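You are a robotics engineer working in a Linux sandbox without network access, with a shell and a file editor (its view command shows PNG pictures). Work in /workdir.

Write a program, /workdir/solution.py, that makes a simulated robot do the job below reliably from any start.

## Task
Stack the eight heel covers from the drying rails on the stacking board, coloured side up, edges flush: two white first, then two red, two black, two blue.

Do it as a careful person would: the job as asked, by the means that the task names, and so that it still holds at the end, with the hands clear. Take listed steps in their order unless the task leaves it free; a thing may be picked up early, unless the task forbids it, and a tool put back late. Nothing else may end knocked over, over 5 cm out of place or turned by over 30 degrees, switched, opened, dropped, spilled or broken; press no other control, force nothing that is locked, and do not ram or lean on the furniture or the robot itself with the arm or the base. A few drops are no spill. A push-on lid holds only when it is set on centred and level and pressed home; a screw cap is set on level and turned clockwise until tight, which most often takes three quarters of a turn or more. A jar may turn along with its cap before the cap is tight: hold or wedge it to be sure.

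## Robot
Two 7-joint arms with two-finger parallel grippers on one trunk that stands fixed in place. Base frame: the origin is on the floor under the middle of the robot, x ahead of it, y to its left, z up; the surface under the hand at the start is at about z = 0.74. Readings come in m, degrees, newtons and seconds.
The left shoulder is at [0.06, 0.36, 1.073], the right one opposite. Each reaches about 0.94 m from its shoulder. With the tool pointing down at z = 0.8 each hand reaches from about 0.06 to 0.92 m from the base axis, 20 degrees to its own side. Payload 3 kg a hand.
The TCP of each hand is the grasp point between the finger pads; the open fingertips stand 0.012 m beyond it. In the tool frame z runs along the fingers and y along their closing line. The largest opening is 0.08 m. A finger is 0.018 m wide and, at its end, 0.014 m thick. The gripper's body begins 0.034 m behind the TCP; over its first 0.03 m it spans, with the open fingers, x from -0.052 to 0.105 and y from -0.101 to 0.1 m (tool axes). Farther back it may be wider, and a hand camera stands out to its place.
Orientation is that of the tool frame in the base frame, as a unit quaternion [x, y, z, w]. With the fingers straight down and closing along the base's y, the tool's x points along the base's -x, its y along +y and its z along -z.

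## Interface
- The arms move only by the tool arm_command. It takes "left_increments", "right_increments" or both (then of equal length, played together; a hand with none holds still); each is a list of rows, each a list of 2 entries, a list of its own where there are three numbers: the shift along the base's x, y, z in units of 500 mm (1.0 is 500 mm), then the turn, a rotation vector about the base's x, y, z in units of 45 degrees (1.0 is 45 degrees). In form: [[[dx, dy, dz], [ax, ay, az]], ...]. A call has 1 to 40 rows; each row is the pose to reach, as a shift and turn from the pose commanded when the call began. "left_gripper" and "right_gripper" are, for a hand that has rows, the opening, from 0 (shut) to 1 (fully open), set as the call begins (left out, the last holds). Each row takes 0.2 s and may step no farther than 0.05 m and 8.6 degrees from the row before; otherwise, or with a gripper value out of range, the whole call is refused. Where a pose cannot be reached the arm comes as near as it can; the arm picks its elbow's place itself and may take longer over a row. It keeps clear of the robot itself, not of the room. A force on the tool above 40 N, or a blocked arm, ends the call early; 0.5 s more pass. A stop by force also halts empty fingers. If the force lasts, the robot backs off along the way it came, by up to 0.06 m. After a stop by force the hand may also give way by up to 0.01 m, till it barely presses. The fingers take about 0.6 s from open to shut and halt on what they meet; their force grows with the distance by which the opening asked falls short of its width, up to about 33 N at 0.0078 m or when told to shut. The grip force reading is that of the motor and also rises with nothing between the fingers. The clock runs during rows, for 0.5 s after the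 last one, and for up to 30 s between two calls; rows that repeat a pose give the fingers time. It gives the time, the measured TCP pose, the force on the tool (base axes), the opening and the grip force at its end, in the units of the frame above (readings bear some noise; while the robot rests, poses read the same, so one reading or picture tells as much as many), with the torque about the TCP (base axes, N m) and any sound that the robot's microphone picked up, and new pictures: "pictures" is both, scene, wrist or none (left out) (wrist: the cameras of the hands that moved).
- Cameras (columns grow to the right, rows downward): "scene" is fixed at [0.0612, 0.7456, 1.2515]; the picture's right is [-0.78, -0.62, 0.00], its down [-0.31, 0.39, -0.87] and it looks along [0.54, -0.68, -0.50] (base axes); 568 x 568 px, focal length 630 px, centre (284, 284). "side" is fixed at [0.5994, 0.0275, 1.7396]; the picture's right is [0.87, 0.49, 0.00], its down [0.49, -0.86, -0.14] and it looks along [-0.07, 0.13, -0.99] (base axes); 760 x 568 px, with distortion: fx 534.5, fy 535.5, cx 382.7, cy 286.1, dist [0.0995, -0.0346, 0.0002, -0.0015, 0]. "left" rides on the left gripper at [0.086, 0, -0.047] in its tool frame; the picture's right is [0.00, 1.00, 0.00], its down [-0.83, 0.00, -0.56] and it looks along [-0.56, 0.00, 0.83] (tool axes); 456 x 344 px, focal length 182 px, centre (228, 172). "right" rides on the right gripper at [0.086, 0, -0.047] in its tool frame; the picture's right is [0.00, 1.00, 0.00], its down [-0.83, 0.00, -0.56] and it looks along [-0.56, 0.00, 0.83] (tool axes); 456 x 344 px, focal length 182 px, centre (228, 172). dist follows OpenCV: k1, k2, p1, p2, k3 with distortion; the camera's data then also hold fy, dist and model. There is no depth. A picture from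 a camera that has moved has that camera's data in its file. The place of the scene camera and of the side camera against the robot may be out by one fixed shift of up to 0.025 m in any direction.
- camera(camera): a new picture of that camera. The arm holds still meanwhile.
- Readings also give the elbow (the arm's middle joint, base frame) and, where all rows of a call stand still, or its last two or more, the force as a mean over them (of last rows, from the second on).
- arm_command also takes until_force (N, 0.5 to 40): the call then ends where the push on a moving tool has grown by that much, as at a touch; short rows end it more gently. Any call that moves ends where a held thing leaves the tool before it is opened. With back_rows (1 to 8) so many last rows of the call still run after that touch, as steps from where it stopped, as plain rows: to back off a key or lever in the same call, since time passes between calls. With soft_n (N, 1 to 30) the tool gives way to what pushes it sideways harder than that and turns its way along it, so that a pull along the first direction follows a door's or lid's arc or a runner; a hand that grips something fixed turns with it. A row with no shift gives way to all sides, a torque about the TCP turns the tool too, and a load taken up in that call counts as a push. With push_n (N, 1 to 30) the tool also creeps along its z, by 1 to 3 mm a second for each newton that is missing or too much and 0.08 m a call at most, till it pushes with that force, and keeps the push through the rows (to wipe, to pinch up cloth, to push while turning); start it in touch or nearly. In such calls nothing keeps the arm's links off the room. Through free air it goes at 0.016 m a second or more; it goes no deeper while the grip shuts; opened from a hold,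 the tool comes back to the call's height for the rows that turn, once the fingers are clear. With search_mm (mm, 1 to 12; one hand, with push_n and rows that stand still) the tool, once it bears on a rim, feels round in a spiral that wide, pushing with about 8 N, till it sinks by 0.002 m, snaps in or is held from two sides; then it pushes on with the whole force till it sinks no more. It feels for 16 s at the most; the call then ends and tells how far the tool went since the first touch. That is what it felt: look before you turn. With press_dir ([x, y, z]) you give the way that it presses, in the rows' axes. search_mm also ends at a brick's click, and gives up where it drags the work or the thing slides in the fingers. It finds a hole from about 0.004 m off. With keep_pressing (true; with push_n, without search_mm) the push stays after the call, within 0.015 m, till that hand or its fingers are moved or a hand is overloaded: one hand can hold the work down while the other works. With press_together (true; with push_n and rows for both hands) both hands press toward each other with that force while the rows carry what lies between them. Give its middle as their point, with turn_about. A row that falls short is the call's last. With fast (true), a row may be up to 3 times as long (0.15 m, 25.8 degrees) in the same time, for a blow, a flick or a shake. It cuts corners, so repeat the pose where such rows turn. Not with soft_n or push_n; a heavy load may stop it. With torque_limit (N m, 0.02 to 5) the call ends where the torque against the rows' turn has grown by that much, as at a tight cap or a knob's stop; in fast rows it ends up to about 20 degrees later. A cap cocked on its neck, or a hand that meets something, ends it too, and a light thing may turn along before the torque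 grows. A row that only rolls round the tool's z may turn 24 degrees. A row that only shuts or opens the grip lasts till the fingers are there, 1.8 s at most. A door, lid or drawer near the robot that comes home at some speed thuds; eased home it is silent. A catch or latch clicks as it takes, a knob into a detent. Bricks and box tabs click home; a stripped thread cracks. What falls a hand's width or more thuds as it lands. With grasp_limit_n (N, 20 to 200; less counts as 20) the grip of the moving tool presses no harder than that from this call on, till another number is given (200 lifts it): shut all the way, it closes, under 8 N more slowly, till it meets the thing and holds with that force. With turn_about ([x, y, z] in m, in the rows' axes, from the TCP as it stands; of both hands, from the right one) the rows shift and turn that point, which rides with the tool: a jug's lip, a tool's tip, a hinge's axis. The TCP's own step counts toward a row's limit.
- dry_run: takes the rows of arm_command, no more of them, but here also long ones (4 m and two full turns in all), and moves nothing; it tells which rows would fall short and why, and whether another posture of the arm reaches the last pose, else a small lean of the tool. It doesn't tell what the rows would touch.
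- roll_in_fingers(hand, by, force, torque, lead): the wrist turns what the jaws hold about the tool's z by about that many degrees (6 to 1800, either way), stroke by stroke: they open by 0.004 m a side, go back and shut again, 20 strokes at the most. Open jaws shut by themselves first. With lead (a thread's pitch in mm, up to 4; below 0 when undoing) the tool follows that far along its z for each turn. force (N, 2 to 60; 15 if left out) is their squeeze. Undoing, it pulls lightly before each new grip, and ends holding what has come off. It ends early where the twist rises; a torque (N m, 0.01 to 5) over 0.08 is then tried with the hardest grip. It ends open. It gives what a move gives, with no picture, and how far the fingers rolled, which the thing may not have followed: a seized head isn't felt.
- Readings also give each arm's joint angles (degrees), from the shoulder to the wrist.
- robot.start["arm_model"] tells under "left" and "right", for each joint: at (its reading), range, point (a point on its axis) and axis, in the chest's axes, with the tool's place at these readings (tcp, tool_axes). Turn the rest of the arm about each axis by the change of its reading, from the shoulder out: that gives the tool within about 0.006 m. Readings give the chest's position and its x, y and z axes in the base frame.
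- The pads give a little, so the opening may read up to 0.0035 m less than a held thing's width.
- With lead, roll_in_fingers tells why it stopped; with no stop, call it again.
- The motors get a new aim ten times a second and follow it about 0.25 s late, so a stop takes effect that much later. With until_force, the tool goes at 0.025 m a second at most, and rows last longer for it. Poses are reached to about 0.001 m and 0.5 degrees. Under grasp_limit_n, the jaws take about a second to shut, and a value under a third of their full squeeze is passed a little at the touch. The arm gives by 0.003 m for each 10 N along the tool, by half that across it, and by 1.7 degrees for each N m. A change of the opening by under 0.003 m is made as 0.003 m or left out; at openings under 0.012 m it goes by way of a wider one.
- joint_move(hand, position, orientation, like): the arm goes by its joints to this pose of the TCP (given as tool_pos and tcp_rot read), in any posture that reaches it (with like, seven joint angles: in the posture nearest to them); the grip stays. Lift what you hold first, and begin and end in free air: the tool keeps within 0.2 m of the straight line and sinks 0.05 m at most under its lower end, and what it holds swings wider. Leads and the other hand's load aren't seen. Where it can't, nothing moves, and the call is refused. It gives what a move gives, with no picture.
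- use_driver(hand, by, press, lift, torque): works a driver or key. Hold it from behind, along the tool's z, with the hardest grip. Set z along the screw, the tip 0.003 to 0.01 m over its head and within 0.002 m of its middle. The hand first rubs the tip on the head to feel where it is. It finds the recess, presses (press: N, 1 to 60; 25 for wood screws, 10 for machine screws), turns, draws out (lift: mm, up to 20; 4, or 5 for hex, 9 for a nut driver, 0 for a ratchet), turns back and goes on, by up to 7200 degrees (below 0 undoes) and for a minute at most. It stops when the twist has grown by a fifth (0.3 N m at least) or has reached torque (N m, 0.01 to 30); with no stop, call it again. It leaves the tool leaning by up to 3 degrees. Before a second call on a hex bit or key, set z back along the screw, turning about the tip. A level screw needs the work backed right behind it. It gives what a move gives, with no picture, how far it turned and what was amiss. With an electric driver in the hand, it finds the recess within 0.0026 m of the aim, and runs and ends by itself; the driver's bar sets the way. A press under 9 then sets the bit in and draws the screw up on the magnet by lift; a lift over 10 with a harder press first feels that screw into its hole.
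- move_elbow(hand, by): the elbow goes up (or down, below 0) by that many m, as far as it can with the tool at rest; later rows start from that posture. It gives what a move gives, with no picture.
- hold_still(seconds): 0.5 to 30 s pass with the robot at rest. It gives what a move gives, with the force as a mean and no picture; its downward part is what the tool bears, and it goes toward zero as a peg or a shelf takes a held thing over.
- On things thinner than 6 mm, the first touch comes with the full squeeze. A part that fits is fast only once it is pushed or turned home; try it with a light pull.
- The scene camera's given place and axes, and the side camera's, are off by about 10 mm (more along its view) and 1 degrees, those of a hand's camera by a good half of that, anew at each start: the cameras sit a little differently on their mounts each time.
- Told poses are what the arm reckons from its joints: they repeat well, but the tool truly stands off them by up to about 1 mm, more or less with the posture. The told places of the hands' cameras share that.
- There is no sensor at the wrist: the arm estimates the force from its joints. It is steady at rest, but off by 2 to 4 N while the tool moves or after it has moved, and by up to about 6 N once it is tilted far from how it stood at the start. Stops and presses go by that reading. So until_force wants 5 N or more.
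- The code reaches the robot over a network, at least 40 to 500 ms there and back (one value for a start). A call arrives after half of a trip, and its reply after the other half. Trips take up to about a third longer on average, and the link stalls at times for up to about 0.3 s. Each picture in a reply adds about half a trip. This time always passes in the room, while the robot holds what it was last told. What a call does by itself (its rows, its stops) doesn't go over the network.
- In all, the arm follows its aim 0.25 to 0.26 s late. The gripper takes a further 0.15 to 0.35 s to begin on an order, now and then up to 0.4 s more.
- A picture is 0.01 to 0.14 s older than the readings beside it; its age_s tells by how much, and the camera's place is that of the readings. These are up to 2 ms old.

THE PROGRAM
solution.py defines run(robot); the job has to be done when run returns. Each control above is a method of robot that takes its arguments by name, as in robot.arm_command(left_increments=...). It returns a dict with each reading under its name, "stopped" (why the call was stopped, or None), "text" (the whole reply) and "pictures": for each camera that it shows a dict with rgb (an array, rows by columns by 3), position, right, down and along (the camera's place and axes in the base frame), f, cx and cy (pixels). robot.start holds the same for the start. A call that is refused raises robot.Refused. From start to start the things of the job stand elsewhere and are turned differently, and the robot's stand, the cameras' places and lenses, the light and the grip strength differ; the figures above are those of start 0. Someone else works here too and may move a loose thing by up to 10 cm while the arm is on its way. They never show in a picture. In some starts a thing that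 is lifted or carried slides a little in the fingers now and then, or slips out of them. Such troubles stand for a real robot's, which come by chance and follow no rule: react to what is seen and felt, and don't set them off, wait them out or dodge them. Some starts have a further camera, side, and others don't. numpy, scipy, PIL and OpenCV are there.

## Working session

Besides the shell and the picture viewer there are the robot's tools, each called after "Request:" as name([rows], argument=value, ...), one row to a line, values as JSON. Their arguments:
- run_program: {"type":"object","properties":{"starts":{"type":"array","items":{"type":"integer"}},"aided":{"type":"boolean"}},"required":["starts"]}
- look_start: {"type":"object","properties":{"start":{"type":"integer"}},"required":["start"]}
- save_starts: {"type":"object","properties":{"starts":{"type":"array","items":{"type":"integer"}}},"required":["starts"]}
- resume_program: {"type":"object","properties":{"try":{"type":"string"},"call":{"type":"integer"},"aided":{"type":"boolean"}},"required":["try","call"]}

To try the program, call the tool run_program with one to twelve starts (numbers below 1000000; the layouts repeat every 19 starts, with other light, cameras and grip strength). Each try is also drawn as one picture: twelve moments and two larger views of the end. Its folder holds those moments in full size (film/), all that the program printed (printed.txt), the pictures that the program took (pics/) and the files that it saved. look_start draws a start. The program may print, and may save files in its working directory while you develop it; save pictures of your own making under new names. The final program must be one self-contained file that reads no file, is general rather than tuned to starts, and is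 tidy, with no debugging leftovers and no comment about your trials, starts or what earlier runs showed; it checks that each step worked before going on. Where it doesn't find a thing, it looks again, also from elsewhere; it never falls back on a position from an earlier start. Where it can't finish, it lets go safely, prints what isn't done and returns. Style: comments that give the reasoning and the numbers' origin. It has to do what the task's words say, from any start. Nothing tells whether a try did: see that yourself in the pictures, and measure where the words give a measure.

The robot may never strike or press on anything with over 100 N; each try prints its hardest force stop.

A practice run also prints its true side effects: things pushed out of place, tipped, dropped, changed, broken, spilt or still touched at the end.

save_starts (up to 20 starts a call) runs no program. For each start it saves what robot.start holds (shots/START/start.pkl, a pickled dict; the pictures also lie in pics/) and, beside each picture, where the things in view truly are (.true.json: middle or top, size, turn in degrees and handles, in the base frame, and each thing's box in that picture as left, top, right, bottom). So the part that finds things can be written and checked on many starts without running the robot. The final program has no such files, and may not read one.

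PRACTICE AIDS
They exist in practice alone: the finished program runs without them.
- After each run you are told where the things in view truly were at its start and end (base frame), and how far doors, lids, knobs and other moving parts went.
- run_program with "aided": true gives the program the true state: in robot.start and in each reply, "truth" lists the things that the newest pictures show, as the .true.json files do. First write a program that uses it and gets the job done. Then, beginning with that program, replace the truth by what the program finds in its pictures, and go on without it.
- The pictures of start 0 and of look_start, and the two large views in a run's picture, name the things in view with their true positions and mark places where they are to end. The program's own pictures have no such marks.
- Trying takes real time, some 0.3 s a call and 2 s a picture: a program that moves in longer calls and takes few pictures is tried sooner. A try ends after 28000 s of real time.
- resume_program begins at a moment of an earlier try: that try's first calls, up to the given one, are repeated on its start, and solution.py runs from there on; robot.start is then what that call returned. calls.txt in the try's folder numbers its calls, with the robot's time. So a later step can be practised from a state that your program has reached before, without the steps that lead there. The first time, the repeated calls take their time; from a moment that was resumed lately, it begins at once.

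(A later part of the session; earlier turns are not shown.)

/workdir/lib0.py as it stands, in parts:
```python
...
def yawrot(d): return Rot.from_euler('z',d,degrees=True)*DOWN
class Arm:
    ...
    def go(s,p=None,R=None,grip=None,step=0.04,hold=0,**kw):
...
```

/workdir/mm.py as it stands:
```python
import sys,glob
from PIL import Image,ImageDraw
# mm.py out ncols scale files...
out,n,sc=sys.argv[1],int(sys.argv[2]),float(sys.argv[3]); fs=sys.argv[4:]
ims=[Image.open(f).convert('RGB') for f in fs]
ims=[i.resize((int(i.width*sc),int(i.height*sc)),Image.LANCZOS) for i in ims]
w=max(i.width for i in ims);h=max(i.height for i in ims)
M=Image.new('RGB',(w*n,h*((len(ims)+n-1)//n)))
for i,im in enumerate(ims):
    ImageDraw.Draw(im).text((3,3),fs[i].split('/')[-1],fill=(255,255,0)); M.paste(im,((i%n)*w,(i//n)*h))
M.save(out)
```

View /workdir/v.png

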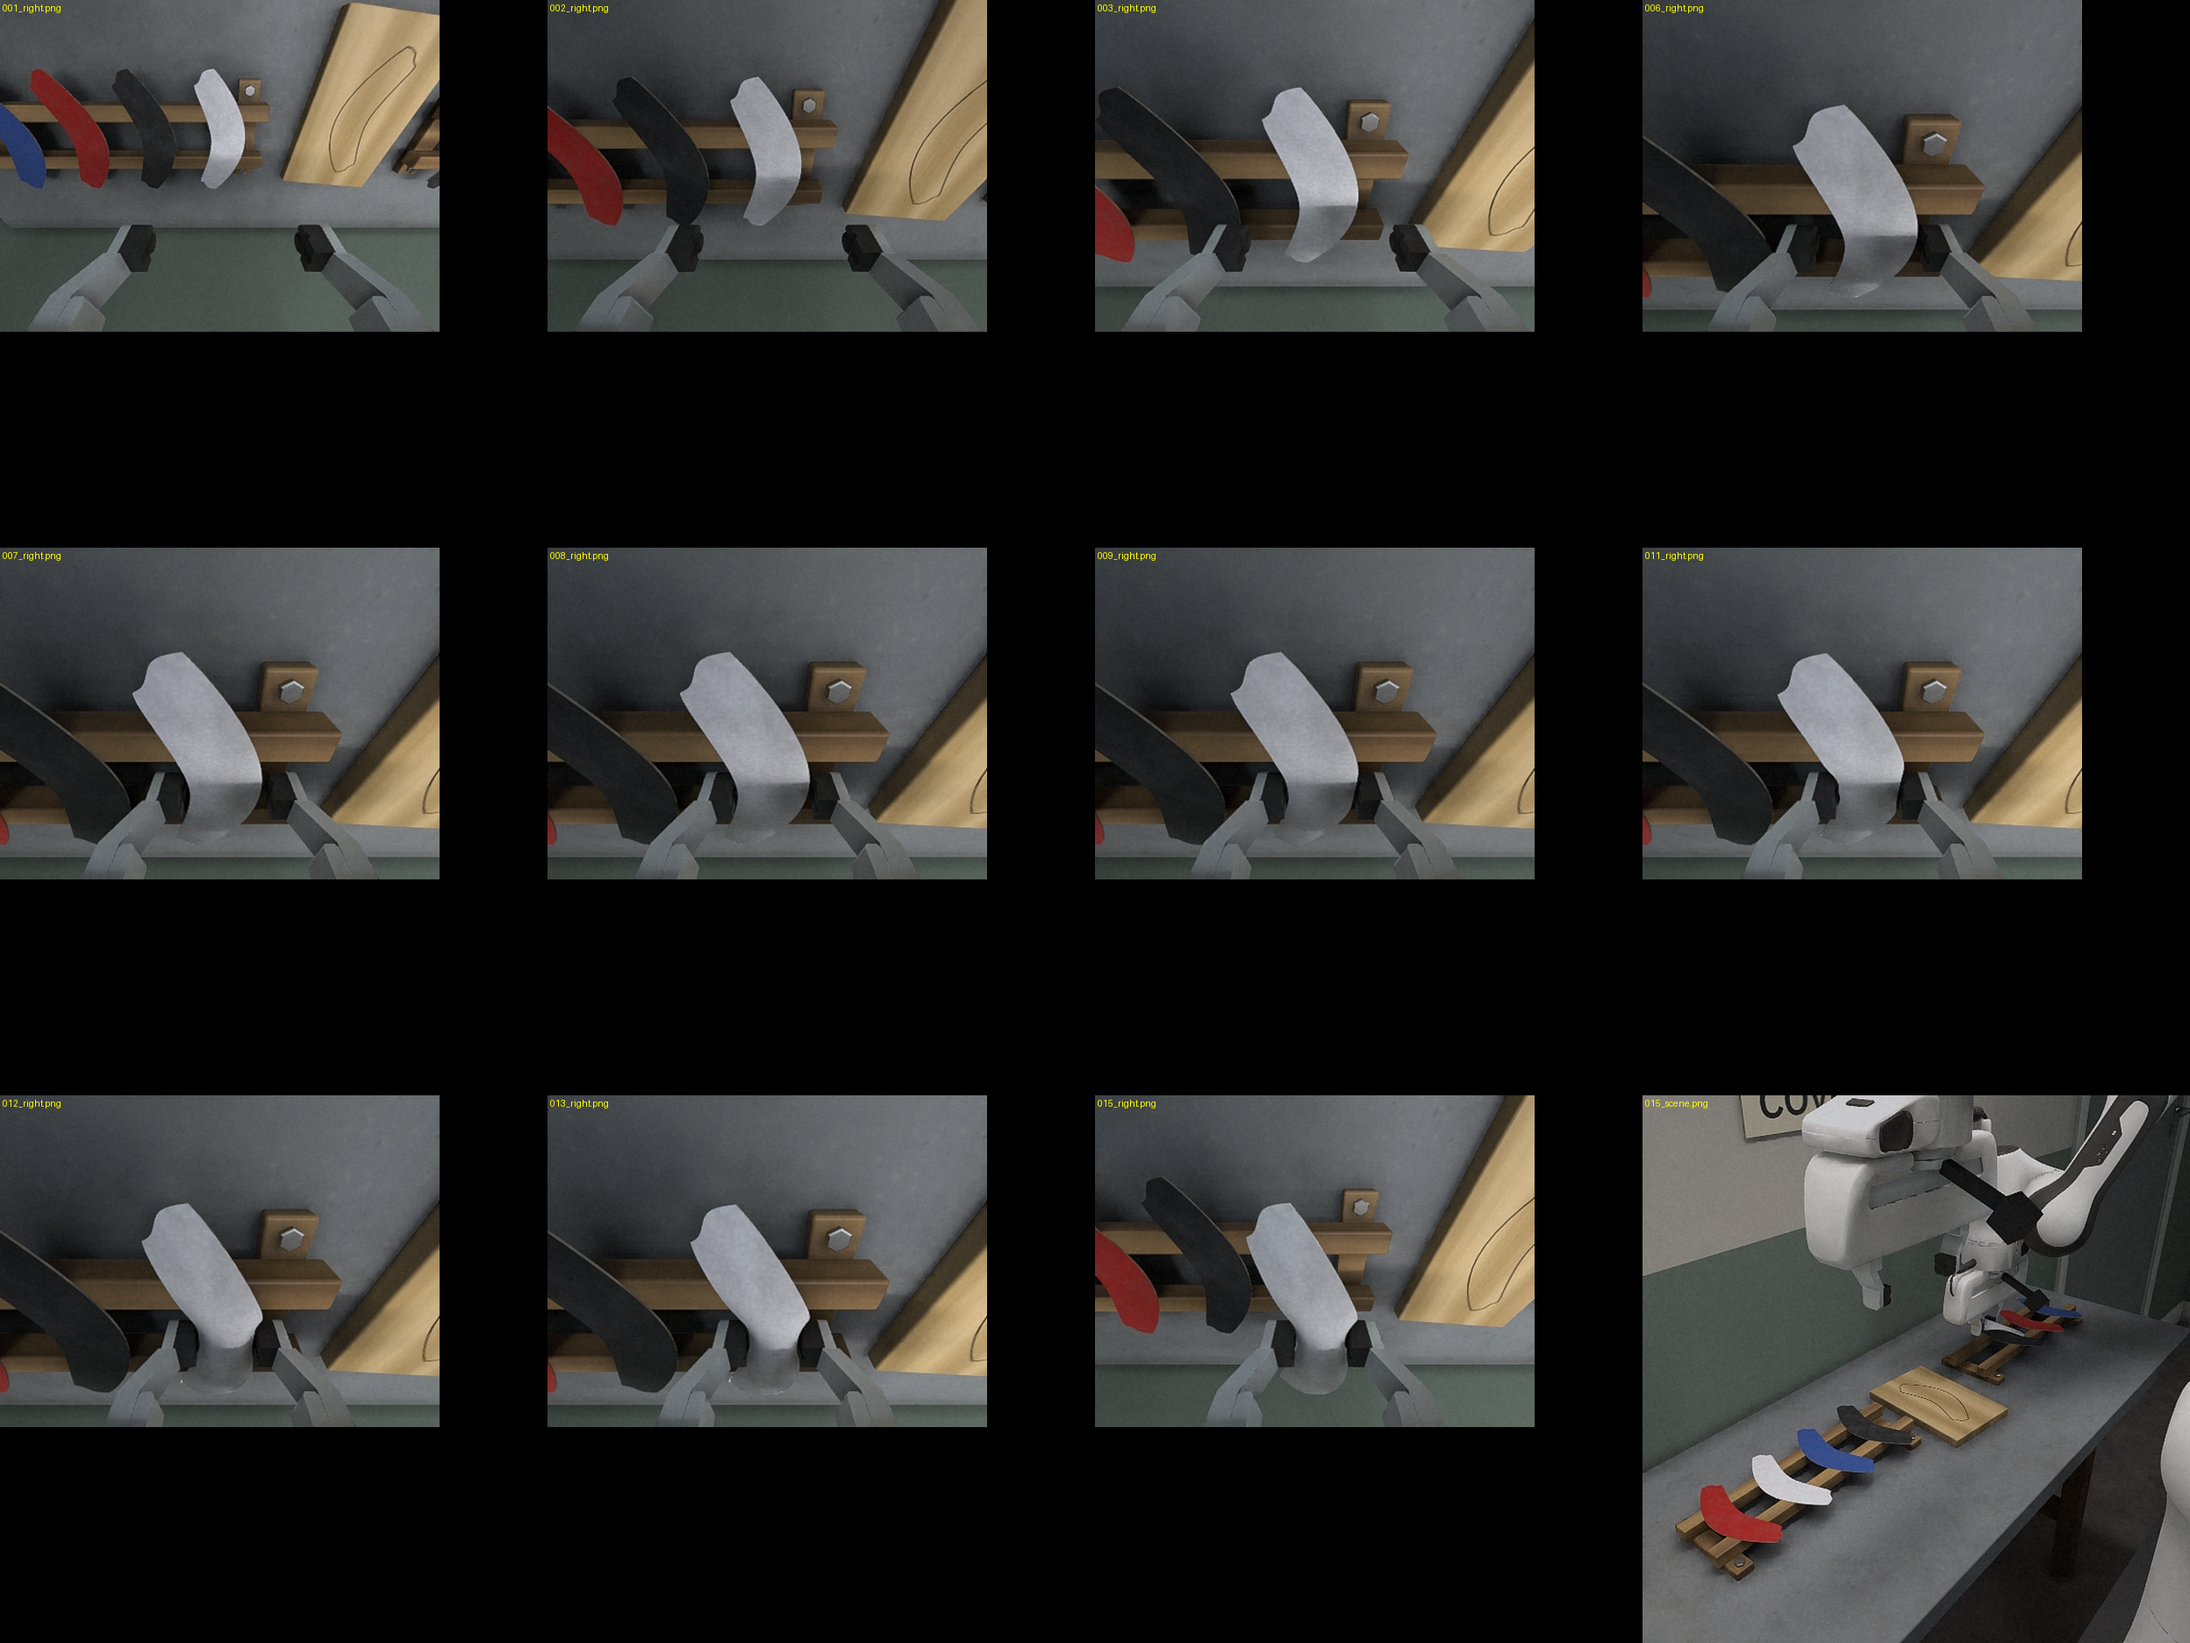

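```bash
cd /workdir; cat lib0.py > solution.py; cat >> solution.py <<'E'
def run(robot):
    T=robot.start['truth']
    cs=sorted([t['centre'] for t in T if t['name']=='heel cover'],key=lambda c:c[1])
    b=[t for t in T if t['name']=='stacking board'][0]
    log=[]
    A={s:Arm(robot,s) for s in ('right','left')}
    for side,c in (('right',cs[2]),('left',cs[5])):
        a=A[side]
        for dx,dy,z,yaw in ((0,0,0.95,0),(0,0,0.86,0),(0.03,0,0.81,0),(0,0.0,0.80,0),(0,0.03,0.84,45),(0,0.03,0.84,90),(0,0,0.9,0),(0,-0.03,0.84,-45),(0,-0.03,0.84,-90),(-0.03,0,0.84,-135),(-0.02,0,0.82,-179),(-0.02,0,0.9,-90),(0,0,0.92,0)):
            if side=='left': yaw=-yaw; dy=-dy
            p=[c[0]+dx,c[1]+dy,z]
            o=a.go(p,yawrot(yaw),hold=2,pictures='wrist'); log.append((side,o))
            print(o[side+'_joint angles'],[l for l in o['text'].split('\n') if 'allow' in l])
        for dx,z in ((0,0.88),(0.02,0.81)):
            o=a.go([b['centre'][0]+dx,b['centre'][1],z],yawrot(0),hold=2,pictures='wrist'); log.append((side,o))
        a.go(a.p+[0,0,0.15])
        a.go([0.42,0.42 if side=='left' else -0.42,1.0])
    pickle.dump(log,open('log.pkl','wb'))
E
```

```text
(no output)
```

Request:
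run_program(starts=[0,7], aided=true)

```text
start 0: the program ran to its end; ended at 75 s after 34 calls; force stops 0; side effects: none; picture: runs/004_start0/film.png
truly, at the start (base frame, m): heel cover middle [0.545, 0.395, 0.77], its own corners [[0.514, 0.417, 0.771], [0.488, 0.372, 0.77], [0.602, 0.372, 0.77], [0.576, 0.417, 0.771]], 100% lying open; heel cover middle [0.545, -0.057, 0.77], its own corners [[0.514, -0.035, 0.771], [0.488, -0.08, 0.77], [0.602, -0.08, 0.77], [0.576, -0.035, 0.771]], 100% lying open; heel cover middle [0.545, 0.473, 0.77], its own corners [[0.514, 0.495, 0.771], [0.488, 0.449, 0.77], [0.602, 0.45, 0.77], [0.576, 0.495, 0.771]], 100% lying open; heel cover middle [0.545, -0.213, 0.77], its own corners [[0.514, -0.191, 0.771], [0.488, -0.237, 0.77], [0.602, -0.236, 0.77], [0.576, -0.191, 0.771]], 100% lying open; heel cover middle [0.545, 0.239, 0.77], its own corners [[0.514, 0.261, 0.771], [0.488, 0.215, 0.77], [0.602, 0.216, 0.77], [0.576, 0.261, 0.771]], 100% lying open; heel cover middle [0.545, -0.135, 0.77], its own corners [[0.514, -0.113, 0.771], [0.488, -0.159, 0.77], [0.602, -0.158, 0.77], [0.576, -0.113, 0.771]], 100% lying open; heel cover middle [0.545, 0.317, 0.77], its own corners [[0.514, 0.339, 0.771], [0.488, 0.293, 0.77], [0.602, 0.294, 0.77], [0.576, 0.339, 0.771]], 100% lying open; heel cover middle [0.545, -0.291, 0.77], its own corners [[0.514, -0.269, 0.771], [0.488, -0.314, 0.77], [0.602, -0.314, 0.77], [0.576, -0.269, 0.771]], 100% lying open; stacking board middle [0.527, 0.102, 0.747], turned 84.0 degrees
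truly, at the end (base frame, m): heel cover middle [0.545, 0.395, 0.77], its own corners [[0.514, 0.417, 0.771], [0.488, 0.372, 0.77], [0.602, 0.372, 0.77], [0.576, 0.417, 0.771]], 100% lying open; heel cover middle [0.545, -0.057, 0.77], its own corners [[0.514, -0.035, 0.771], [0.488, -0.08, 0.77], [0.602, -0.08, 0.77], [0.576, -0.035, 0.771]], 100% lying open; heel cover middle [0.545, 0.473, 0.77], its own corners [[0.514, 0.495, 0.771], [0.488, 0.449, 0.77], [0.602, 0.45, 0.77], [0.576, 0.495, 0.771]], 100% lying open; heel cover middle [0.545, -0.213, 0.77], its own corners [[0.514, -0.191, 0.771], [0.488, -0.237, 0.77], [0.602, -0.236, 0.77], [0.576, -0.191, 0.771]], 100% lying open; heel cover middle [0.545, 0.239, 0.77], its own corners [[0.514, 0.261, 0.771], [0.488, 0.215, 0.77], [0.602, 0.216, 0.77], [0.576, 0.261, 0.771]], 100% lying open; heel cover middle [0.545, -0.135, 0.77], its own corners [[0.514, -0.113, 0.771], [0.488, -0.159, 0.77], [0.602, -0.158, 0.77], [0.576, -0.113, 0.771]], 100% lying open; heel cover middle [0.545, 0.317, 0.77], its own corners [[0.514, 0.339, 0.771], [0.488, 0.293, 0.77], [0.602, 0.294, 0.77], [0.576, 0.339, 0.771]], 100% lying open; heel cover middle [0.545, -0.291, 0.77], its own corners [[0.514, -0.269, 0.771], [0.488, -0.314, 0.77], [0.602, -0.314, 0.77], [0.576, -0.269, 0.771]], 100% lying open; stacking board middle [0.527, 0.102, 0.747], turned 84.0 degrees
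eft joints allow a turn about the tool's z of: [250.0, -160.0]"]
43.8 cmd [0.545 0.317 0.8  ] got [0.5455, 0.3165, 0.8002] gap 0.0799 gf 0.1 F [0.0, 0.2, 1.0]
[4.0, 20.8, 1.0, 139.0, -1.0, 20.2, 5.8] ["left joints allow a turn about the tool's z of: [260.0, -160.0]"]
46.0 cmd [0.545 0.287 0.84 ] got [0.5452, 0.287, 0.8405] gap 0.0799 gf 0.1 F [0.9, 1.2, -1.3]
[-3.0, 15.2, 10.8, 139.1, -6.0, 26.1, -32.2] ["left joints allow a turn about the tool's z of: [210.0, -200.0]"]
48.1 cmd [0.545 0.287 0.84 ] got [0.5453, 0.2874, 0.8401] gap 0.0799 gf 0.1 F [0.4, 0.1, 1.0]
[-10.5, 15.9, 17.7, 138.9, -11.0, 26.5, -73.3] ["left joints allow a turn about the tool's z of: [170.0, -240.0]"]
51.5 cmd [0.545 0.317 0.9  ] got [0.5452, 0.3172, 0.9005] gap 0.0799 gf 0.0 F [0.0, 0.9, 0.7]
[-2.8, 6.0, 7.7, 139.8, -1.5, 34.2, 6.0] ["left joints allow a turn about the tool's z of: [220.0, -110.0]"]
53.8 cmd [0.545 0.347 0.84 ] got [0.5452, 0.3473, 0.8401] gap 0.0799 gf 0.1 F [-0.6, 0.1, 0.6]
[0.6, 14.4, 0.8, 140.3, -1.0, 25.2, 47.3] ["left joints allow a turn about the tool's z of: [300.0, -110.0]"]
56.0 cmd [0.545 0.347 0.84 ] got [0.5449, 0.3468, 0.8401] gap 0.0799 gf 0.1 F [0.5, 0.1, -0.8]
[8.5, 14.4, -6.4, 140.3, 3.3, 25.5, 89.3] ["left joints allow a turn about the tool's z of: [340.0, -70.0]"]
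58.2 cmd [0.515 0.317 0.84 ] got [0.5147, 0.3163, 0.8403] gap 0.0799 gf 0.0 F [-0.5, 1.7, 0.2]
[58.4, 17.9, -48.5, 144.1, 30.3, 27.3, 118.8] ["left joints allow a turn about the tool's z of: [350.0, -20.0]"]
60.2 cmd [0.525 0.317 0.82 ] got [0.5223, 0.3153, 0.8274] gap 0.0799 gf 0.2 F [0.5, 0.1, 0.8]
[90.6, 77.8, -81.6, 136.9, 87.8, 75.3, 118.9] ["left joints allow a turn about the tool's z of: [330.0, 0.0]"]
63.6 cmd [0.525 0.317 0.9  ] got [0.5224, 0.3158, 0.9077] gap 0.0799 gf 0.1 F [0.4, 0.3, -1.0]
[93.3, 71.0, -91.9, 137.3, 75.7, 77.6, 32.1] ["left joints allow a turn about the tool's z of: [280.0, -80.0]"]
67.0 cmd [0.545 0.317 0.92 ] got [0.5427, 0.3154, 0.9274] gap 0.0799 gf 0.1 F [-0.7, 0.5, 0.5]
[91.1, 60.6, -91.2, 133.7, 67.1, 71.2, -54.2] ["left joints allow a turn about the tool's z of: [190.0, -170.0]"]
69.7 cmd [0.527 0.102 0.88 ] got [0.5239, 0.1007, 0.8873] gap 0.0799 gf 0.0 F [0.0, 1.7, 0.5]
71.1 cmd [0.547 0.102 0.81 ] got [0.5445, 0.1006, 0.8173] gap 0.0799 gf 0.1 F [2.1, 0.9, 1.1]
72.5 cmd [0.547 0.102 0.96 ] got [0.5441, 0.1007, 0.9674] gap 0.0799 gf 0.0 F [0.9, -0.4, -1.6]
74.9 cmd [0.42 0.42 1.  ] got [0.4165, 0.4183, 1.0071] gap 0.0799 gf 0.1 F [1.0, 0.1, 0.3]

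start 7: the program ran to its end; ended at 77 s after 34 calls; force stops 0; side effects: none; picture: runs/004_start7/film.png
truly, at the start (base frame, m): heel cover middle [0.695, 0.294, 0.77], its own corners [[0.664, 0.317, 0.771], [0.638, 0.271, 0.77], [0.752, 0.271, 0.77], [0.726, 0.317, 0.771]], 100% lying open; heel cover middle [0.695, -0.158, 0.77], its own corners [[0.664, -0.135, 0.771], [0.638, -0.181, 0.77], [0.752, -0.181, 0.77], [0.726, -0.135, 0.771]], 100% lying open; heel cover middle [0.695, 0.372, 0.77], its own corners [[0.664, 0.395, 0.771], [0.638, 0.349, 0.77], [0.752, 0.349, 0.77], [0.726, 0.395, 0.771]], 100% lying open; heel cover middle [0.695, -0.314, 0.77], its own corners [[0.664, -0.291, 0.771], [0.638, -0.337, 0.77], [0.752, -0.337, 0.77], [0.726, -0.291, 0.771]], 100% lying open; heel cover middle [0.695, 0.138, 0.77], its own corners [[0.664, 0.161, 0.771], [0.638, 0.115, 0.77], [0.752, 0.115, 0.77], [0.726, 0.161, 0.771]], 100% lying open; heel cover middle [0.695, -0.236, 0.77], its own corners [[0.664, -0.213, 0.771], [0.638, -0.259, 0.77], [0.752, -0.259, 0.77], [0.726, -0.213, 0.771]], 100% lying open; heel cover middle [0.695, 0.216, 0.77], its own corners [[0.664, 0.239, 0.771], [0.638, 0.193, 0.77], [0.752, 0.193, 0.77], [0.726, 0.239, 0.771]], 100% lying open; heel cover middle [0.695, -0.392, 0.77], its own corners [[0.664, -0.369, 0.771], [0.638, -0.415, 0.77], [0.752, -0.415, 0.77], [0.726, -0.369, 0.771]], 100% lying open; stacking board middle [0.69, -0.042, 0.747], turned 88.0 degrees
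truly, at the end (base frame, m): heel cover middle [0.695, 0.294, 0.77], its own corners [[0.664, 0.317, 0.771], [0.638, 0.271, 0.77], [0.752, 0.271, 0.77], [0.726, 0.317, 0.771]], 100% lying open; heel cover middle [0.695, -0.158, 0.77], its own corners [[0.664, -0.135, 0.771], [0.638, -0.181, 0.77], [0.752, -0.181, 0.77], [0.726, -0.135, 0.771]], 100% lying open; heel cover middle [0.695, 0.372, 0.77], its own corners [[0.664, 0.395, 0.771], [0.638, 0.349, 0.77], [0.752, 0.349, 0.77], [0.726, 0.395, 0.771]], 100% lying open; heel cover middle [0.695, -0.314, 0.77], its own corners [[0.664, -0.291, 0.771], [0.638, -0.337, 0.77], [0.752, -0.337, 0.77], [0.726, -0.291, 0.771]], 100% lying open; heel cover middle [0.695, 0.138, 0.77], its own corners [[0.664, 0.161, 0.771], [0.638, 0.115, 0.77], [0.752, 0.115, 0.77], [0.726, 0.161, 0.771]], 100% lying open; heel cover middle [0.695, -0.236, 0.77], its own corners [[0.664, -0.213, 0.771], [0.638, -0.259, 0.77], [0.752, -0.259, 0.77], [0.726, -0.213, 0.771]], 100% lying open; heel cover middle [0.695, 0.216, 0.77], its own corners [[0.664, 0.239, 0.771], [0.638, 0.193, 0.77], [0.752, 0.193, 0.77], [0.726, 0.239, 0.771]], 100% lying open; heel cover middle [0.695, -0.392, 0.77], its own corners [[0.664, -0.369, 0.771], [0.638, -0.415, 0.77], [0.752, -0.415, 0.77], [0.726, -0.369, 0.771]], 100% lying open; stacking board middle [0.69, -0.042, 0.747], turned 88.0 degrees; silver trim plate middle [0.515, 0.74, 0.744], turned -112.0 degrees
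ints allow a turn about the tool's z of: [250.0, -130.0]"]
43.5 cmd [0.695 0.216 0.8  ] got [0.695, 0.2156, 0.8004] gap 0.08 gf 0.1 F [0.0, -0.3, -1.0]
[7.0, 39.9, 6.1, 103.0, -6.3, 37.4, 16.9] ["left joints allow a turn about the tool's z of: [250.0, -130.0]"]
45.7 cmd [0.695 0.186 0.84 ] got [0.6948, 0.1859, 0.8406] gap 0.08 gf 0.1 F [0.3, 0.1, -1.8]
[1.3, 37.4, 15.3, 101.9, -13.9, 42.5, -20.8] ["left joints allow a turn about the tool's z of: [210.0, -180.0]"]
47.9 cmd [0.695 0.186 0.84 ] got [0.6955, 0.1863, 0.8397] gap 0.08 gf 0.0 F [-0.7, -1.0, 0.0]
[-5.9, 39.2, 23.4, 101.4, -21.4, 43.7, -61.6] ["left joints allow a turn about the tool's z of: [160.0, -220.0]"]
51.3 cmd [0.695 0.216 0.9  ] got [0.6953, 0.2165, 0.9001] gap 0.08 gf 0.1 F [-1.1, -0.9, -1.8]
[5.1, 29.5, 8.4, 103.7, -5.3, 47.2, 15.8] ["left joints allow a turn about the tool's z of: [250.0, -140.0]"]
53.5 cmd [0.695 0.246 0.84 ] got [0.6947, 0.2461, 0.8402] gap 0.08 gf 0.0 F [-0.3, -0.7, -0.1]
[11.0, 34.3, -0.8, 105.6, 0.7, 40.1, 54.8] ["left joints allow a turn about the tool's z of: [300.0, -90.0]"]
55.7 cmd [0.695 0.246 0.84 ] got [0.6947, 0.2461, 0.8404] gap 0.08 gf 0.1 F [-1.4, -1.3, -1.8]
[17.6, 34.6, -7.9, 105.5, 7.1, 40.4, 95.4] ["left joints allow a turn about the tool's z of: [340.0, -50.0]"]
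57.9 cmd [0.665 0.216 0.84 ] got [0.665, 0.216, 0.84] gap 0.08 gf 0.0 F [-0.7, -1.0, -0.4]
[60.9, 47.0, -51.9, 108.1, 48.7, 50.0, 118.7] ["left joints allow a turn about the tool's z of: [360.0, 0.0]"]
59.2 cmd [0.675 0.216 0.82 ] got [0.6676, 0.2157, 0.8349] gap 0.08 gf 0.0 F [-0.7, 0.4, -1.2]
[76.8, 88.9, -85.6, 104.4, 90.1, 85.5, 118.7] ["left joints allow a turn about the tool's z of: [320.0, 0.0]"]
62.6 cmd [0.675 0.216 0.9  ] got [0.6678, 0.2164, 0.9149] gap 0.08 gf 0.0 F [-1.1, -1.3, -2.7]
[76.9, 74.1, -85.9, 104.6, 75.7, 82.2, 31.2] ["left joints allow a turn about the tool's z of: [270.0, -80.0]"]
66.0 cmd [0.695 0.216 0.92 ] got [0.6877, 0.2162, 0.9351] gap 0.08 gf 0.0 F [-1.4, -0.2, -0.3]
[72.8, 66.9, -81.9, 99.6, 67.9, 79.0, -55.4] ["left joints allow a turn about the tool's z of: [180.0, -170.0]"]
68.4 cmd [ 0.69  -0.042  0.88 ] got [0.6824, -0.0418, 0.8947] gap 0.08 gf 0.0 F [-0.4, 0.0, -1.2]
69.8 cmd [ 0.71  -0.042  0.81 ] got [0.7025, -0.042, 0.8247] gap 0.08 gf 0.1 F [-0.7, -0.2, -0.1]
71.2 cmd [ 0.71  -0.042  0.96 ] got [0.7026, -0.0414, 0.9747] gap 0.08 gf 0.0 F [-0.7, -0.8, -1.4]
76.7 cmd [0.42 0.42 1.  ] got [0.4136, 0.4195, 1.0152] gap 0.08 gf 0.0 F [-1.0, -0.2, -2.0]
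```

```bash
cd /workdir; grep -v cmd runs/004_start7/printed.txt | head -13 | cut -c1-60; python mm.py v.png 5 0.85 $(ls runs/004_start7/pics/*_right.png | tail -n +2)
```

```text
[9.0, 24.3, 2.3, 103.5, -1.2, 52.2, 11.8] ["right joints all
[9.1, 32.6, 2.1, 105.1, -1.6, 42.4, 12.1] ["right joints all
[9.0, 42.3, 1.8, 96.5, -1.8, 41.3, 11.6] ["right joints allo
[9.3, 39.3, 1.8, 104.1, -1.9, 36.7, 12.2] ["right joints all
[3.3, 36.3, 11.1, 103.0, -9.8, 41.9, -25.4] ["right joints a
[-4.1, 37.3, 19.3, 103.2, -17.5, 42.3, -65.5] ["right joints
[7.4, 28.5, 4.0, 105.1, -2.4, 46.3, 12.5] ["right joints all
[12.6, 33.9, -4.5, 106.5, 4.2, 39.7, 50.7] ["right joints al
[20.7, 34.8, -13.1, 106.0, 11.5, 40.6, 91.0] ["right joints 
[56.9, 44.2, -48.7, 109.5, 45.0, 47.7, 118.6] ["right joints
[75.7, 89.6, -85.9, 105.5, 90.9, 85.8, 118.8] ["right joints
[75.8, 75.1, -86.6, 105.5, 76.6, 83.0, 30.9] ["right joints 
[71.9, 68.2, -83.0, 100.6, 69.3, 79.7, -56.1] ["right joints
```

View /workdir/v.png

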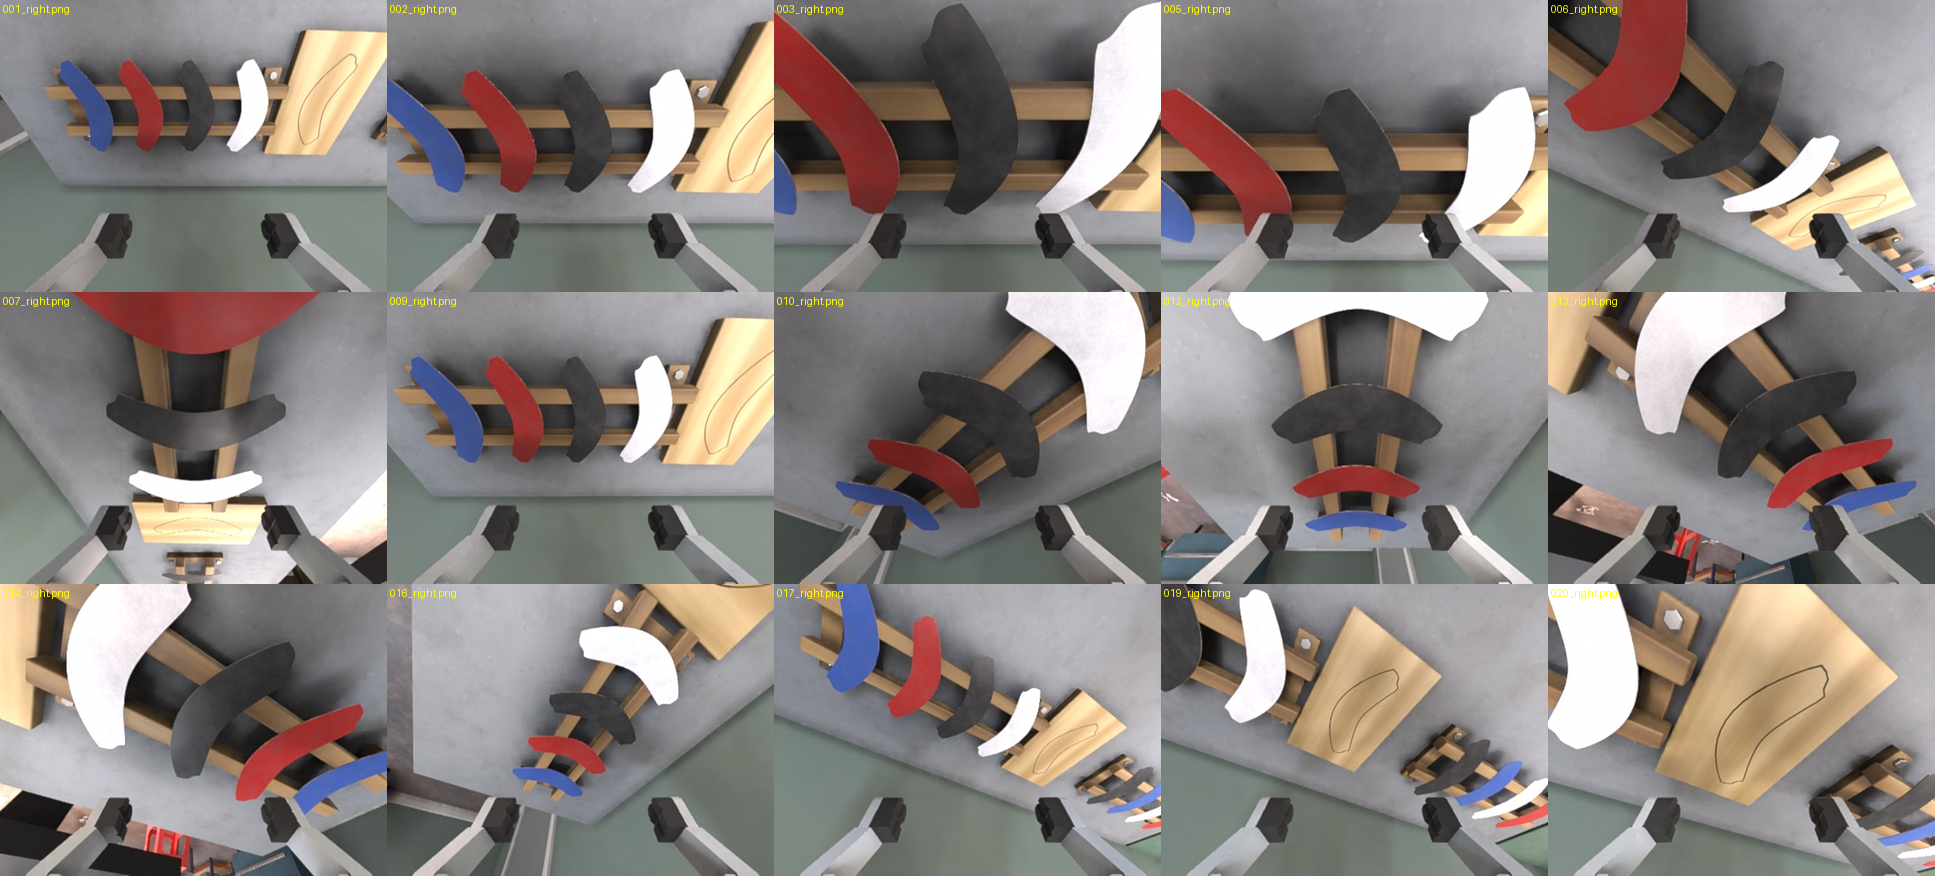

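```bash
cd /workdir; cat > shape0.py <<'E'
import pickle, numpy as np, cv2
from PIL import Image
log=pickle.load(open('runs/004_start7/log.pkl','rb'))
def rect(pic,c,z,half=(0.09,0.05),res=0.0002):
    xs=np.arange(-half[0],half[0],res); ys=np.arange(half[1],-half[1],-res)
    X,Y=np.meshgrid(xs+c[0],ys+c[1]); P=np.stack([X,Y,np.full_like(X,z)],-1)-pic['position']
    d=P@np.array(pic['along']); u=pic['f']*(P@np.array(pic['right']))/d+pic['cx']-.5; v=pic['f']*(P@np.array(pic['down']))/d+pic['cy']-.5
    return cv2.remap(pic['rgb'],u.astype('f4'),v.astype('f4'),cv2.INTER_CUBIC)
out=[]
for side,o in log:
    pass
a=rect(log[15+2][1]['pictures']['left'],(0.695,0.216),0.771)
b=rect(log[2][1]['pictures']['right'],(0.695,-0.236),0.771)
c=rect(log[14][1]['pictures']['right'],(0.69,-0.042),0.755)
d=rect(log[29][1]['pictures']['left'],(0.69,-0.042),0.755)
Image.fromarray(np.vstack([np.hstack([a,b]),np.hstack([c,d])])).save('v.png')
np.save('blue.npy',a)
print(log[2][1]['pictures']['right'].keys())
E
python shape0.py
```

```text
dict_keys(['position', 'right', 'down', 'along', 'f', 'cx', 'cy', 'age_s', 'rgb'])
```

View /workdir/v.png

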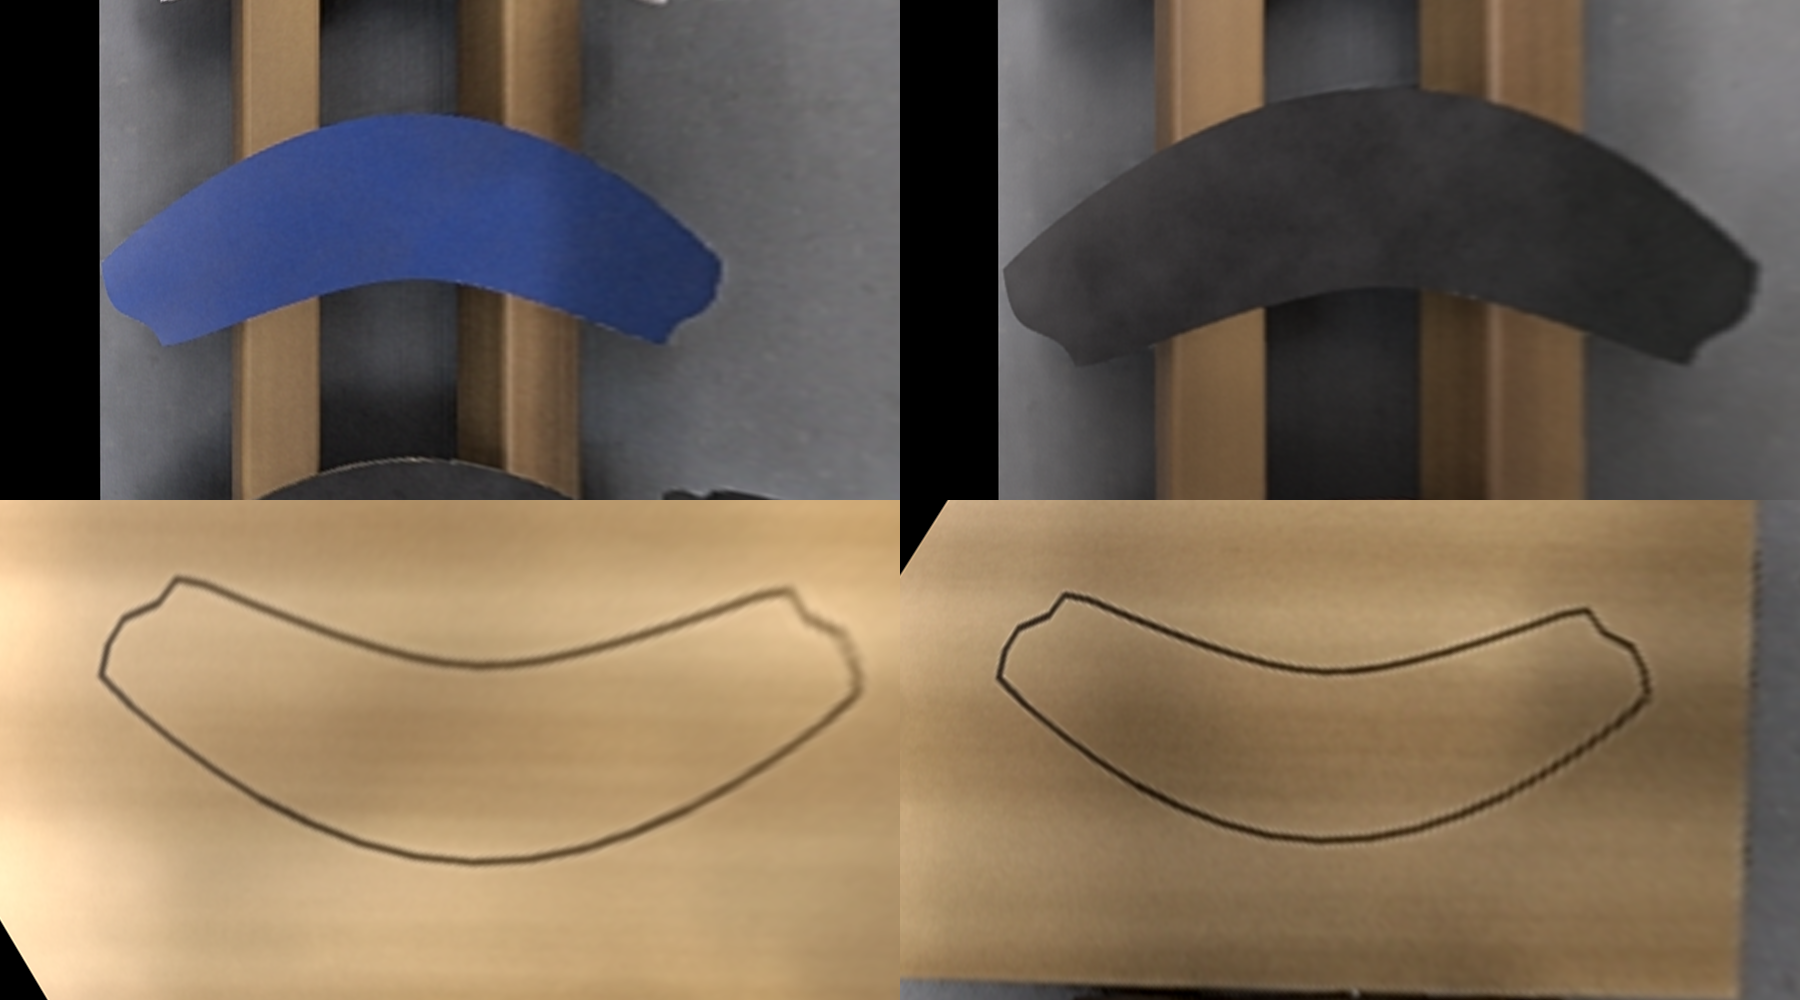

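```bash
cd /workdir; cat > ba.py <<'E'
import pickle, numpy as np, cv2, sys
from scipy.optimize import least_squares
from scipy.spatial.transform import Rotation as Rot
from scipy.interpolate import CubicSpline
from scipy.ndimage import map_coordinates, gaussian_filter1d
from PIL import Image
# half outline: outer arc y(x), end, inner arc
XO=np.array([0,12,24,36,48,60,71.]); YO=np.array([30,29,26,20.7,13.5,5,-4.5])
XI=np.array([0,9,18,28,38,48,57.]); YI=np.array([-8,-8.7,-10.6,-13.5,-16.8,-20.3,-23.])
END=np.array([[70.3,-9],[68.8,-13.],[67,-15.8],[63.5,-17.5],[60,-19.],[58.5,-21]])
def outline(sh):
    yo=YO+sh[:7]; yi=YI+sh[7:14]
    so=CubicSpline(np.r_[-XO[:0:-1],XO],np.r_[yo[:0:-1],yo]); si=CubicSpline(np.r_[-XI[:0:-1],XI],np.r_[yi[:0:-1],yi])
    xo=np.linspace(1,69,28); xi=np.linspace(55,1,22)
    nO=np.c_[-so(xo,1),np.ones(28)]; nI=np.c_[si(xi,1),-np.ones(22)]
    E=np.vstack([[71,-4.5],END,[57,-23]]); t=E[2:]-E[:-2]; nE=np.c_[-t[:,1],t[:,0]]; nE/=np.linalg.norm(nE,axis=1)[:,None]
    P=np.vstack([np.c_[xo,so(xo)],END+nE*sh[14:20,None],np.c_[xi,si(xi)]]); N=np.vstack([nO,nE,nI]); N/=np.linalg.norm(N,axis=1)[:,None]
    return np.vstack([P,P[::-1]*[-1,1]])/1000,np.vstack([N,N[::-1]*[-1,1]])
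def proj(pic,cal,P):
    R=np.array([pic['right'],pic['down'],pic['along']]); R=Rot.from_matrix(R).as_matrix()
    Q=((P-pic['position'])@R.T-cal[:3])@Rot.from_rotvec(cal[3:6]).as_matrix()
    return Q[...,:2]/Q[...,2:]*pic['f']*(1+cal[6])+[pic['cx']-.5,pic['cy']-.5],Q[...,2]
def world(p,S,droop=0):
    c,s=np.cos(p[2]),np.sin(p[2])
    return np.c_[S@np.array([[c,s],[-s,c]])+p[:2],p[3]-droop*np.clip((abs(S[:,0])-0.035)/0.036,0,None)**1.5]
def find(pic,cal,p,S,N,kind,rng,droop):
    uv,d=proj(pic,cal,world(p,S,droop)); u2,_=proj(pic,cal,world(p,S+N[:,::-1]*[-1,1]*1e-4,droop)); u3,_=proj(pic,cal,world(p,S+N*1e-4,droop))
    t=u2-uv; n=t[:,::-1]*[-1,1]; n/=np.linalg.norm(n,axis=1)[:,None]; n*=np.sign(((u3-uv)*n).sum(1))[:,None]
    s=np.arange(-rng-2,rng+2.01,.25); G=uv[:,None]+s[None,:,None]*n[:,None]
    ok=(d>0.02)&(G[...,0].min(1)>1)&(G[...,0].max(1)<454)&(G[...,1].min(1)>1)&(G[...,1].max(1)<228)
    im=pic['rgb'].astype('f4'); V=cv2.remap(im,G[...,0].astype('f4'),G[...,1].astype('f4'),cv2.INTER_CUBIC)
    if kind=='line': g=gaussian_filter1d(V.mean(2),3,axis=1,order=2); thr=.15
    else:
        f={'red':V[...,0]-1.5*V[...,1]+.5*V[...,2],'blue':V[...,2]-.5*V[...,0]-.5*V[...,1]}[kind]
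        g=-gaussian_filter1d(f,3,axis=1,order=1); thr=1
    g[:,:7]=0; g[:,-7:]=0
    k=g.argmax(1).clip(1,len(s)-2); i=np.arange(len(k)); a,b,c=g[i,k-1],g[i,k],g[i,k+1]
    off=s[k]+.25*.5*(a-c)/np.minimum(a-2*b+c,-1e-9)
    ok&=(b>thr)&(abs(off)<rng)
    return np.where(ok)[0],(uv+off[:,None]*n)[ok],n[ok]
if __name__=='__main__':
  sets=[]
  for run in ('004_start0','004_start7'):
    log=pickle.load(open(f'runs/{run}/log.pkl','rb'))
    th={}
    for _,o in log:
        for t in o['truth']: th[tuple(t['centre'])]=t
    cs=sorted([t['centre'] for t in th.values() if t['name']=='heel cover'],key=lambda c:c[1]); b=[t for t in th.values() if t['name']=='stacking board'][0]
    for side,ids in (('right',((0,'blue'),(1,'red'))),('left',((5,'blue'),(7,'red')))):
        pics=[o['pictures'][side] for s,o in log if s==side]
        objs=[(k,np.array([*cs[i][:2],0,0.7712])) for i,k in ids]+[('line',np.array([*b['centre'][:2],np.radians(b['yaw']+90),0.755]))]
        sets.append(dict(pics=pics,objs=objs,cal=np.zeros(7),name=run+side))
  sh=np.zeros(20); droop=0.0015; dil=0
  for it,rng in enumerate((14,14,10,10,7,5,3,2,2,2)):
    S,N=outline(sh); obs=[]
    for si,st in enumerate(sets):
        for pi,pic in enumerate(st['pics']):
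            if it<2 and pic['position'][2]<0.88: continue
            for oi,(k,p) in enumerate(st['objs']):
                if np.linalg.norm(p[[0,1,3]]-pic['position'])>0.27: continue
                i,uv,n=find(pic,st['cal'],p,S,N,k,rng,0 if k=='line' else droop)
                if len(i)>30: obs.append((si,pi,oi,i,uv,n))
    x0=np.r_[sh,droop*1e3,dil,np.concatenate([np.r_[st['cal'],np.concatenate([p for _,p in st['objs']])]*1e3 for st in sets])]
    def res(x):
        S,N=outline(x[:20] if it>4 else sh); r=[]
        for si,pi,oi,i,uv,n in obs:
            y=x[22+19*si:22+19*si+19]/1e3; k=sets[si]['objs'][oi][0]
            q,_=proj(sets[si]['pics'][pi],y[:7],world(y[7+4*oi:11+4*oi],S[i]+(k=='line')*N[i]*x[21]/1e3,0 if k=='line' else x[20]/1e3)); r.append(((q-uv)*n).sum(1))
        pri=[x[:20].sum(keepdims=True)*10, (x[20:22]-[1.5,0])*(.01 if it>4 else 100)]+[x[22+19*si+6:22+19*si+7]*(.01 if it>5 else 10) for si in range(4)]
        if it<4: pri+=[(x[22+19*si+10:22+19*si+19:4]-[771.2,771.2,755])*30 for si in range(4)]
        return np.concatenate(r+pri)
    sol=least_squares(res,x0,loss='cauchy',f_scale=max(.3,rng/5),max_nfev=12); x=sol.x
    if it>4: sh=x[:20]
    droop=x[20]/1e3; dil=x[21]
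    for si,st in enumerate(sets):
        y=x[22+19*si:22+19*si+19]/1e3; st['cal']=y[:7]; st['objs']=[(k,y[7+4*i:11+4*i]) for i,(k,_) in enumerate(st['objs'])]
    print(it,len(obs),np.median(abs(sol.fun)),flush=True)
  np.set_printoptions(precision=2,suppress=True,linewidth=150)
  print('droop',droop,'dil',dil); print(YO+sh[:7],YI+sh[7:14],sh[14:])
  for st in sets:
    print(st['name'],st['cal']*1e3); print([ (k,p*1e3) for k,p in st['objs']])
  pickle.dump((sets,sh),open('ba.pkl','wb'))
E
time python ba.py
```

```text
0 60 0.4219081292381132
1 62 0.27860780212443076
2 75 0.2850176173711182
3 75 0.2892301935470446
4 76 0.27767847299113496
5 66 0.13345923224207923
6 64 0.12893716537130057
7 66 0.12632835638297862
8 66 0.12601252514297606
9 66 0.12570304015557338
droop 0.0015113339138849448 dil -0.2603224969120777
[29.56 28.63 25.5  20.63 14.03  5.69 -3.69] [ -7.9   -8.72 -10.57 -13.31 -16.78 -20.49 -23.02] [ 0.16  0.13 -0.54 -0.5   0.04 -0.05]
004_start0right [ -1.66 -36.82  55.     6.64  -3.04   2.74   6.65]
[('blue', array([-1235326.14,  1382358.44, -3007979.45,    71396.52])), ('red', array([ 544.59, -214.31,   -2.45,  701.22])), ('line', array([ 526.61,  104.64, 3034.67,  686.2 ]))]
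004_start0left [  4.58 -16.87  31.42  -0.66  -1.34  -3.51  -0.1 ]
[('blue', array([544.93, 316.15,  -0.72, 728.71])), ('red', array([544.99, 472.26,   0.46, 728.72])), ('line', array([ 526.61,  104.97, 3036.2 ,  713.22]))]
004_start7right [ -0.25 -11.04  12.98   9.91  -4.92   2.27   0.34]
[('blue', array([ 694.96, -392.37,   -0.29,  759.23])), ('red', array([ 694.89, -314.01,    0.19,  759.3 ])), ('line', array([ 689.5 ,  -38.67, 3111.76,  744.14]))]
004_start7left [-0.98  1.04 -1.19 -7.86  0.68 -0.49 -3.06]
[('blue', array([695.31, 216.38,   1.54, 762.45])), ('red', array([695.08, 372.43,   4.25, 762.82])), ('line', array([ 690.06,  -37.84, 3111.54,  746.94]))]
real	1m2.380s
user	1m13.005s
sys	0m0.348s
```

```bash
cd /workdir; python - <<'E'
import re
s=open('ba.py').read()
s=s.replace("if it<4: pri+=[(x[22+19*si+10:22+19*si+19:4]-[771.2,771.2,755])*30 for si in range(4)]","pri+=[(x[22+19*si+10:22+19*si+19:4]-[771.0,771.0,755.2])*(30 if it<4 else np.array([.5,.5,5])) for si in range(4)]")
s=s.replace("loss='cauchy',f_scale=max(.3,rng/5),max_nfev=12","loss='soft_l1',f_scale=max(.2,rng/8),max_nfev=15").replace("(.01 if it>5 else 10)","(.3 if it>5 else 10)")
open('ba.py','w').write(s)
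E
python ba.py | tail -12
```

```text
8 79 0.1385998237208555
9 79 0.13847877377538512
droop 0.0014633643759188679 dil -0.2742810620490706
[29.58 28.66 25.52 20.64 14.04  5.69 -3.71] [ -7.89  -8.71 -10.56 -13.29 -16.76 -20.48 -22.99] [ 0.13  0.1  -0.57 -0.53  0.01 -0.07]
004_start0right [-2.    2.3  -1.62  9.6  -0.04 -0.57  2.68]
[('blue', array([ 545.03, -292.48,    1.38,  770.22])), ('red', array([ 545.03, -214.22,    0.58,  770.22])), ('line', array([ 526.74,  104.72, 3037.68,  755.21]))]
004_start0left [ 4.62  6.74 -3.19 -0.31 -1.74 -2.79  0.48]
[('blue', array([544.96, 316.15,  -1.42, 770.57])), ('red', array([545.14, 472.23,  -0.64, 770.54])), ('line', array([ 526.71,  105.11, 3034.99,  755.2 ]))]
004_start7right [-0.25 -4.79  3.85 10.12 -4.86  2.29  0.12]
[('blue', array([ 694.89, -392.36,    0.22,  770.33])), ('red', array([ 694.86, -314.02,    0.37,  770.37])), ('line', array([ 689.5 ,  -38.63, 3111.55,  755.21]))]
004_start7left [-1.    5.71 -8.05 -7.51  0.96 -1.14 -2.47]
[('blue', array([695.29, 216.36,   2.24, 770.65])), ('red', array([694.96, 372.41,   4.65, 771.01])), ('line', array([ 690.04,  -37.8 , 3112.27,  755.2 ]))]
```

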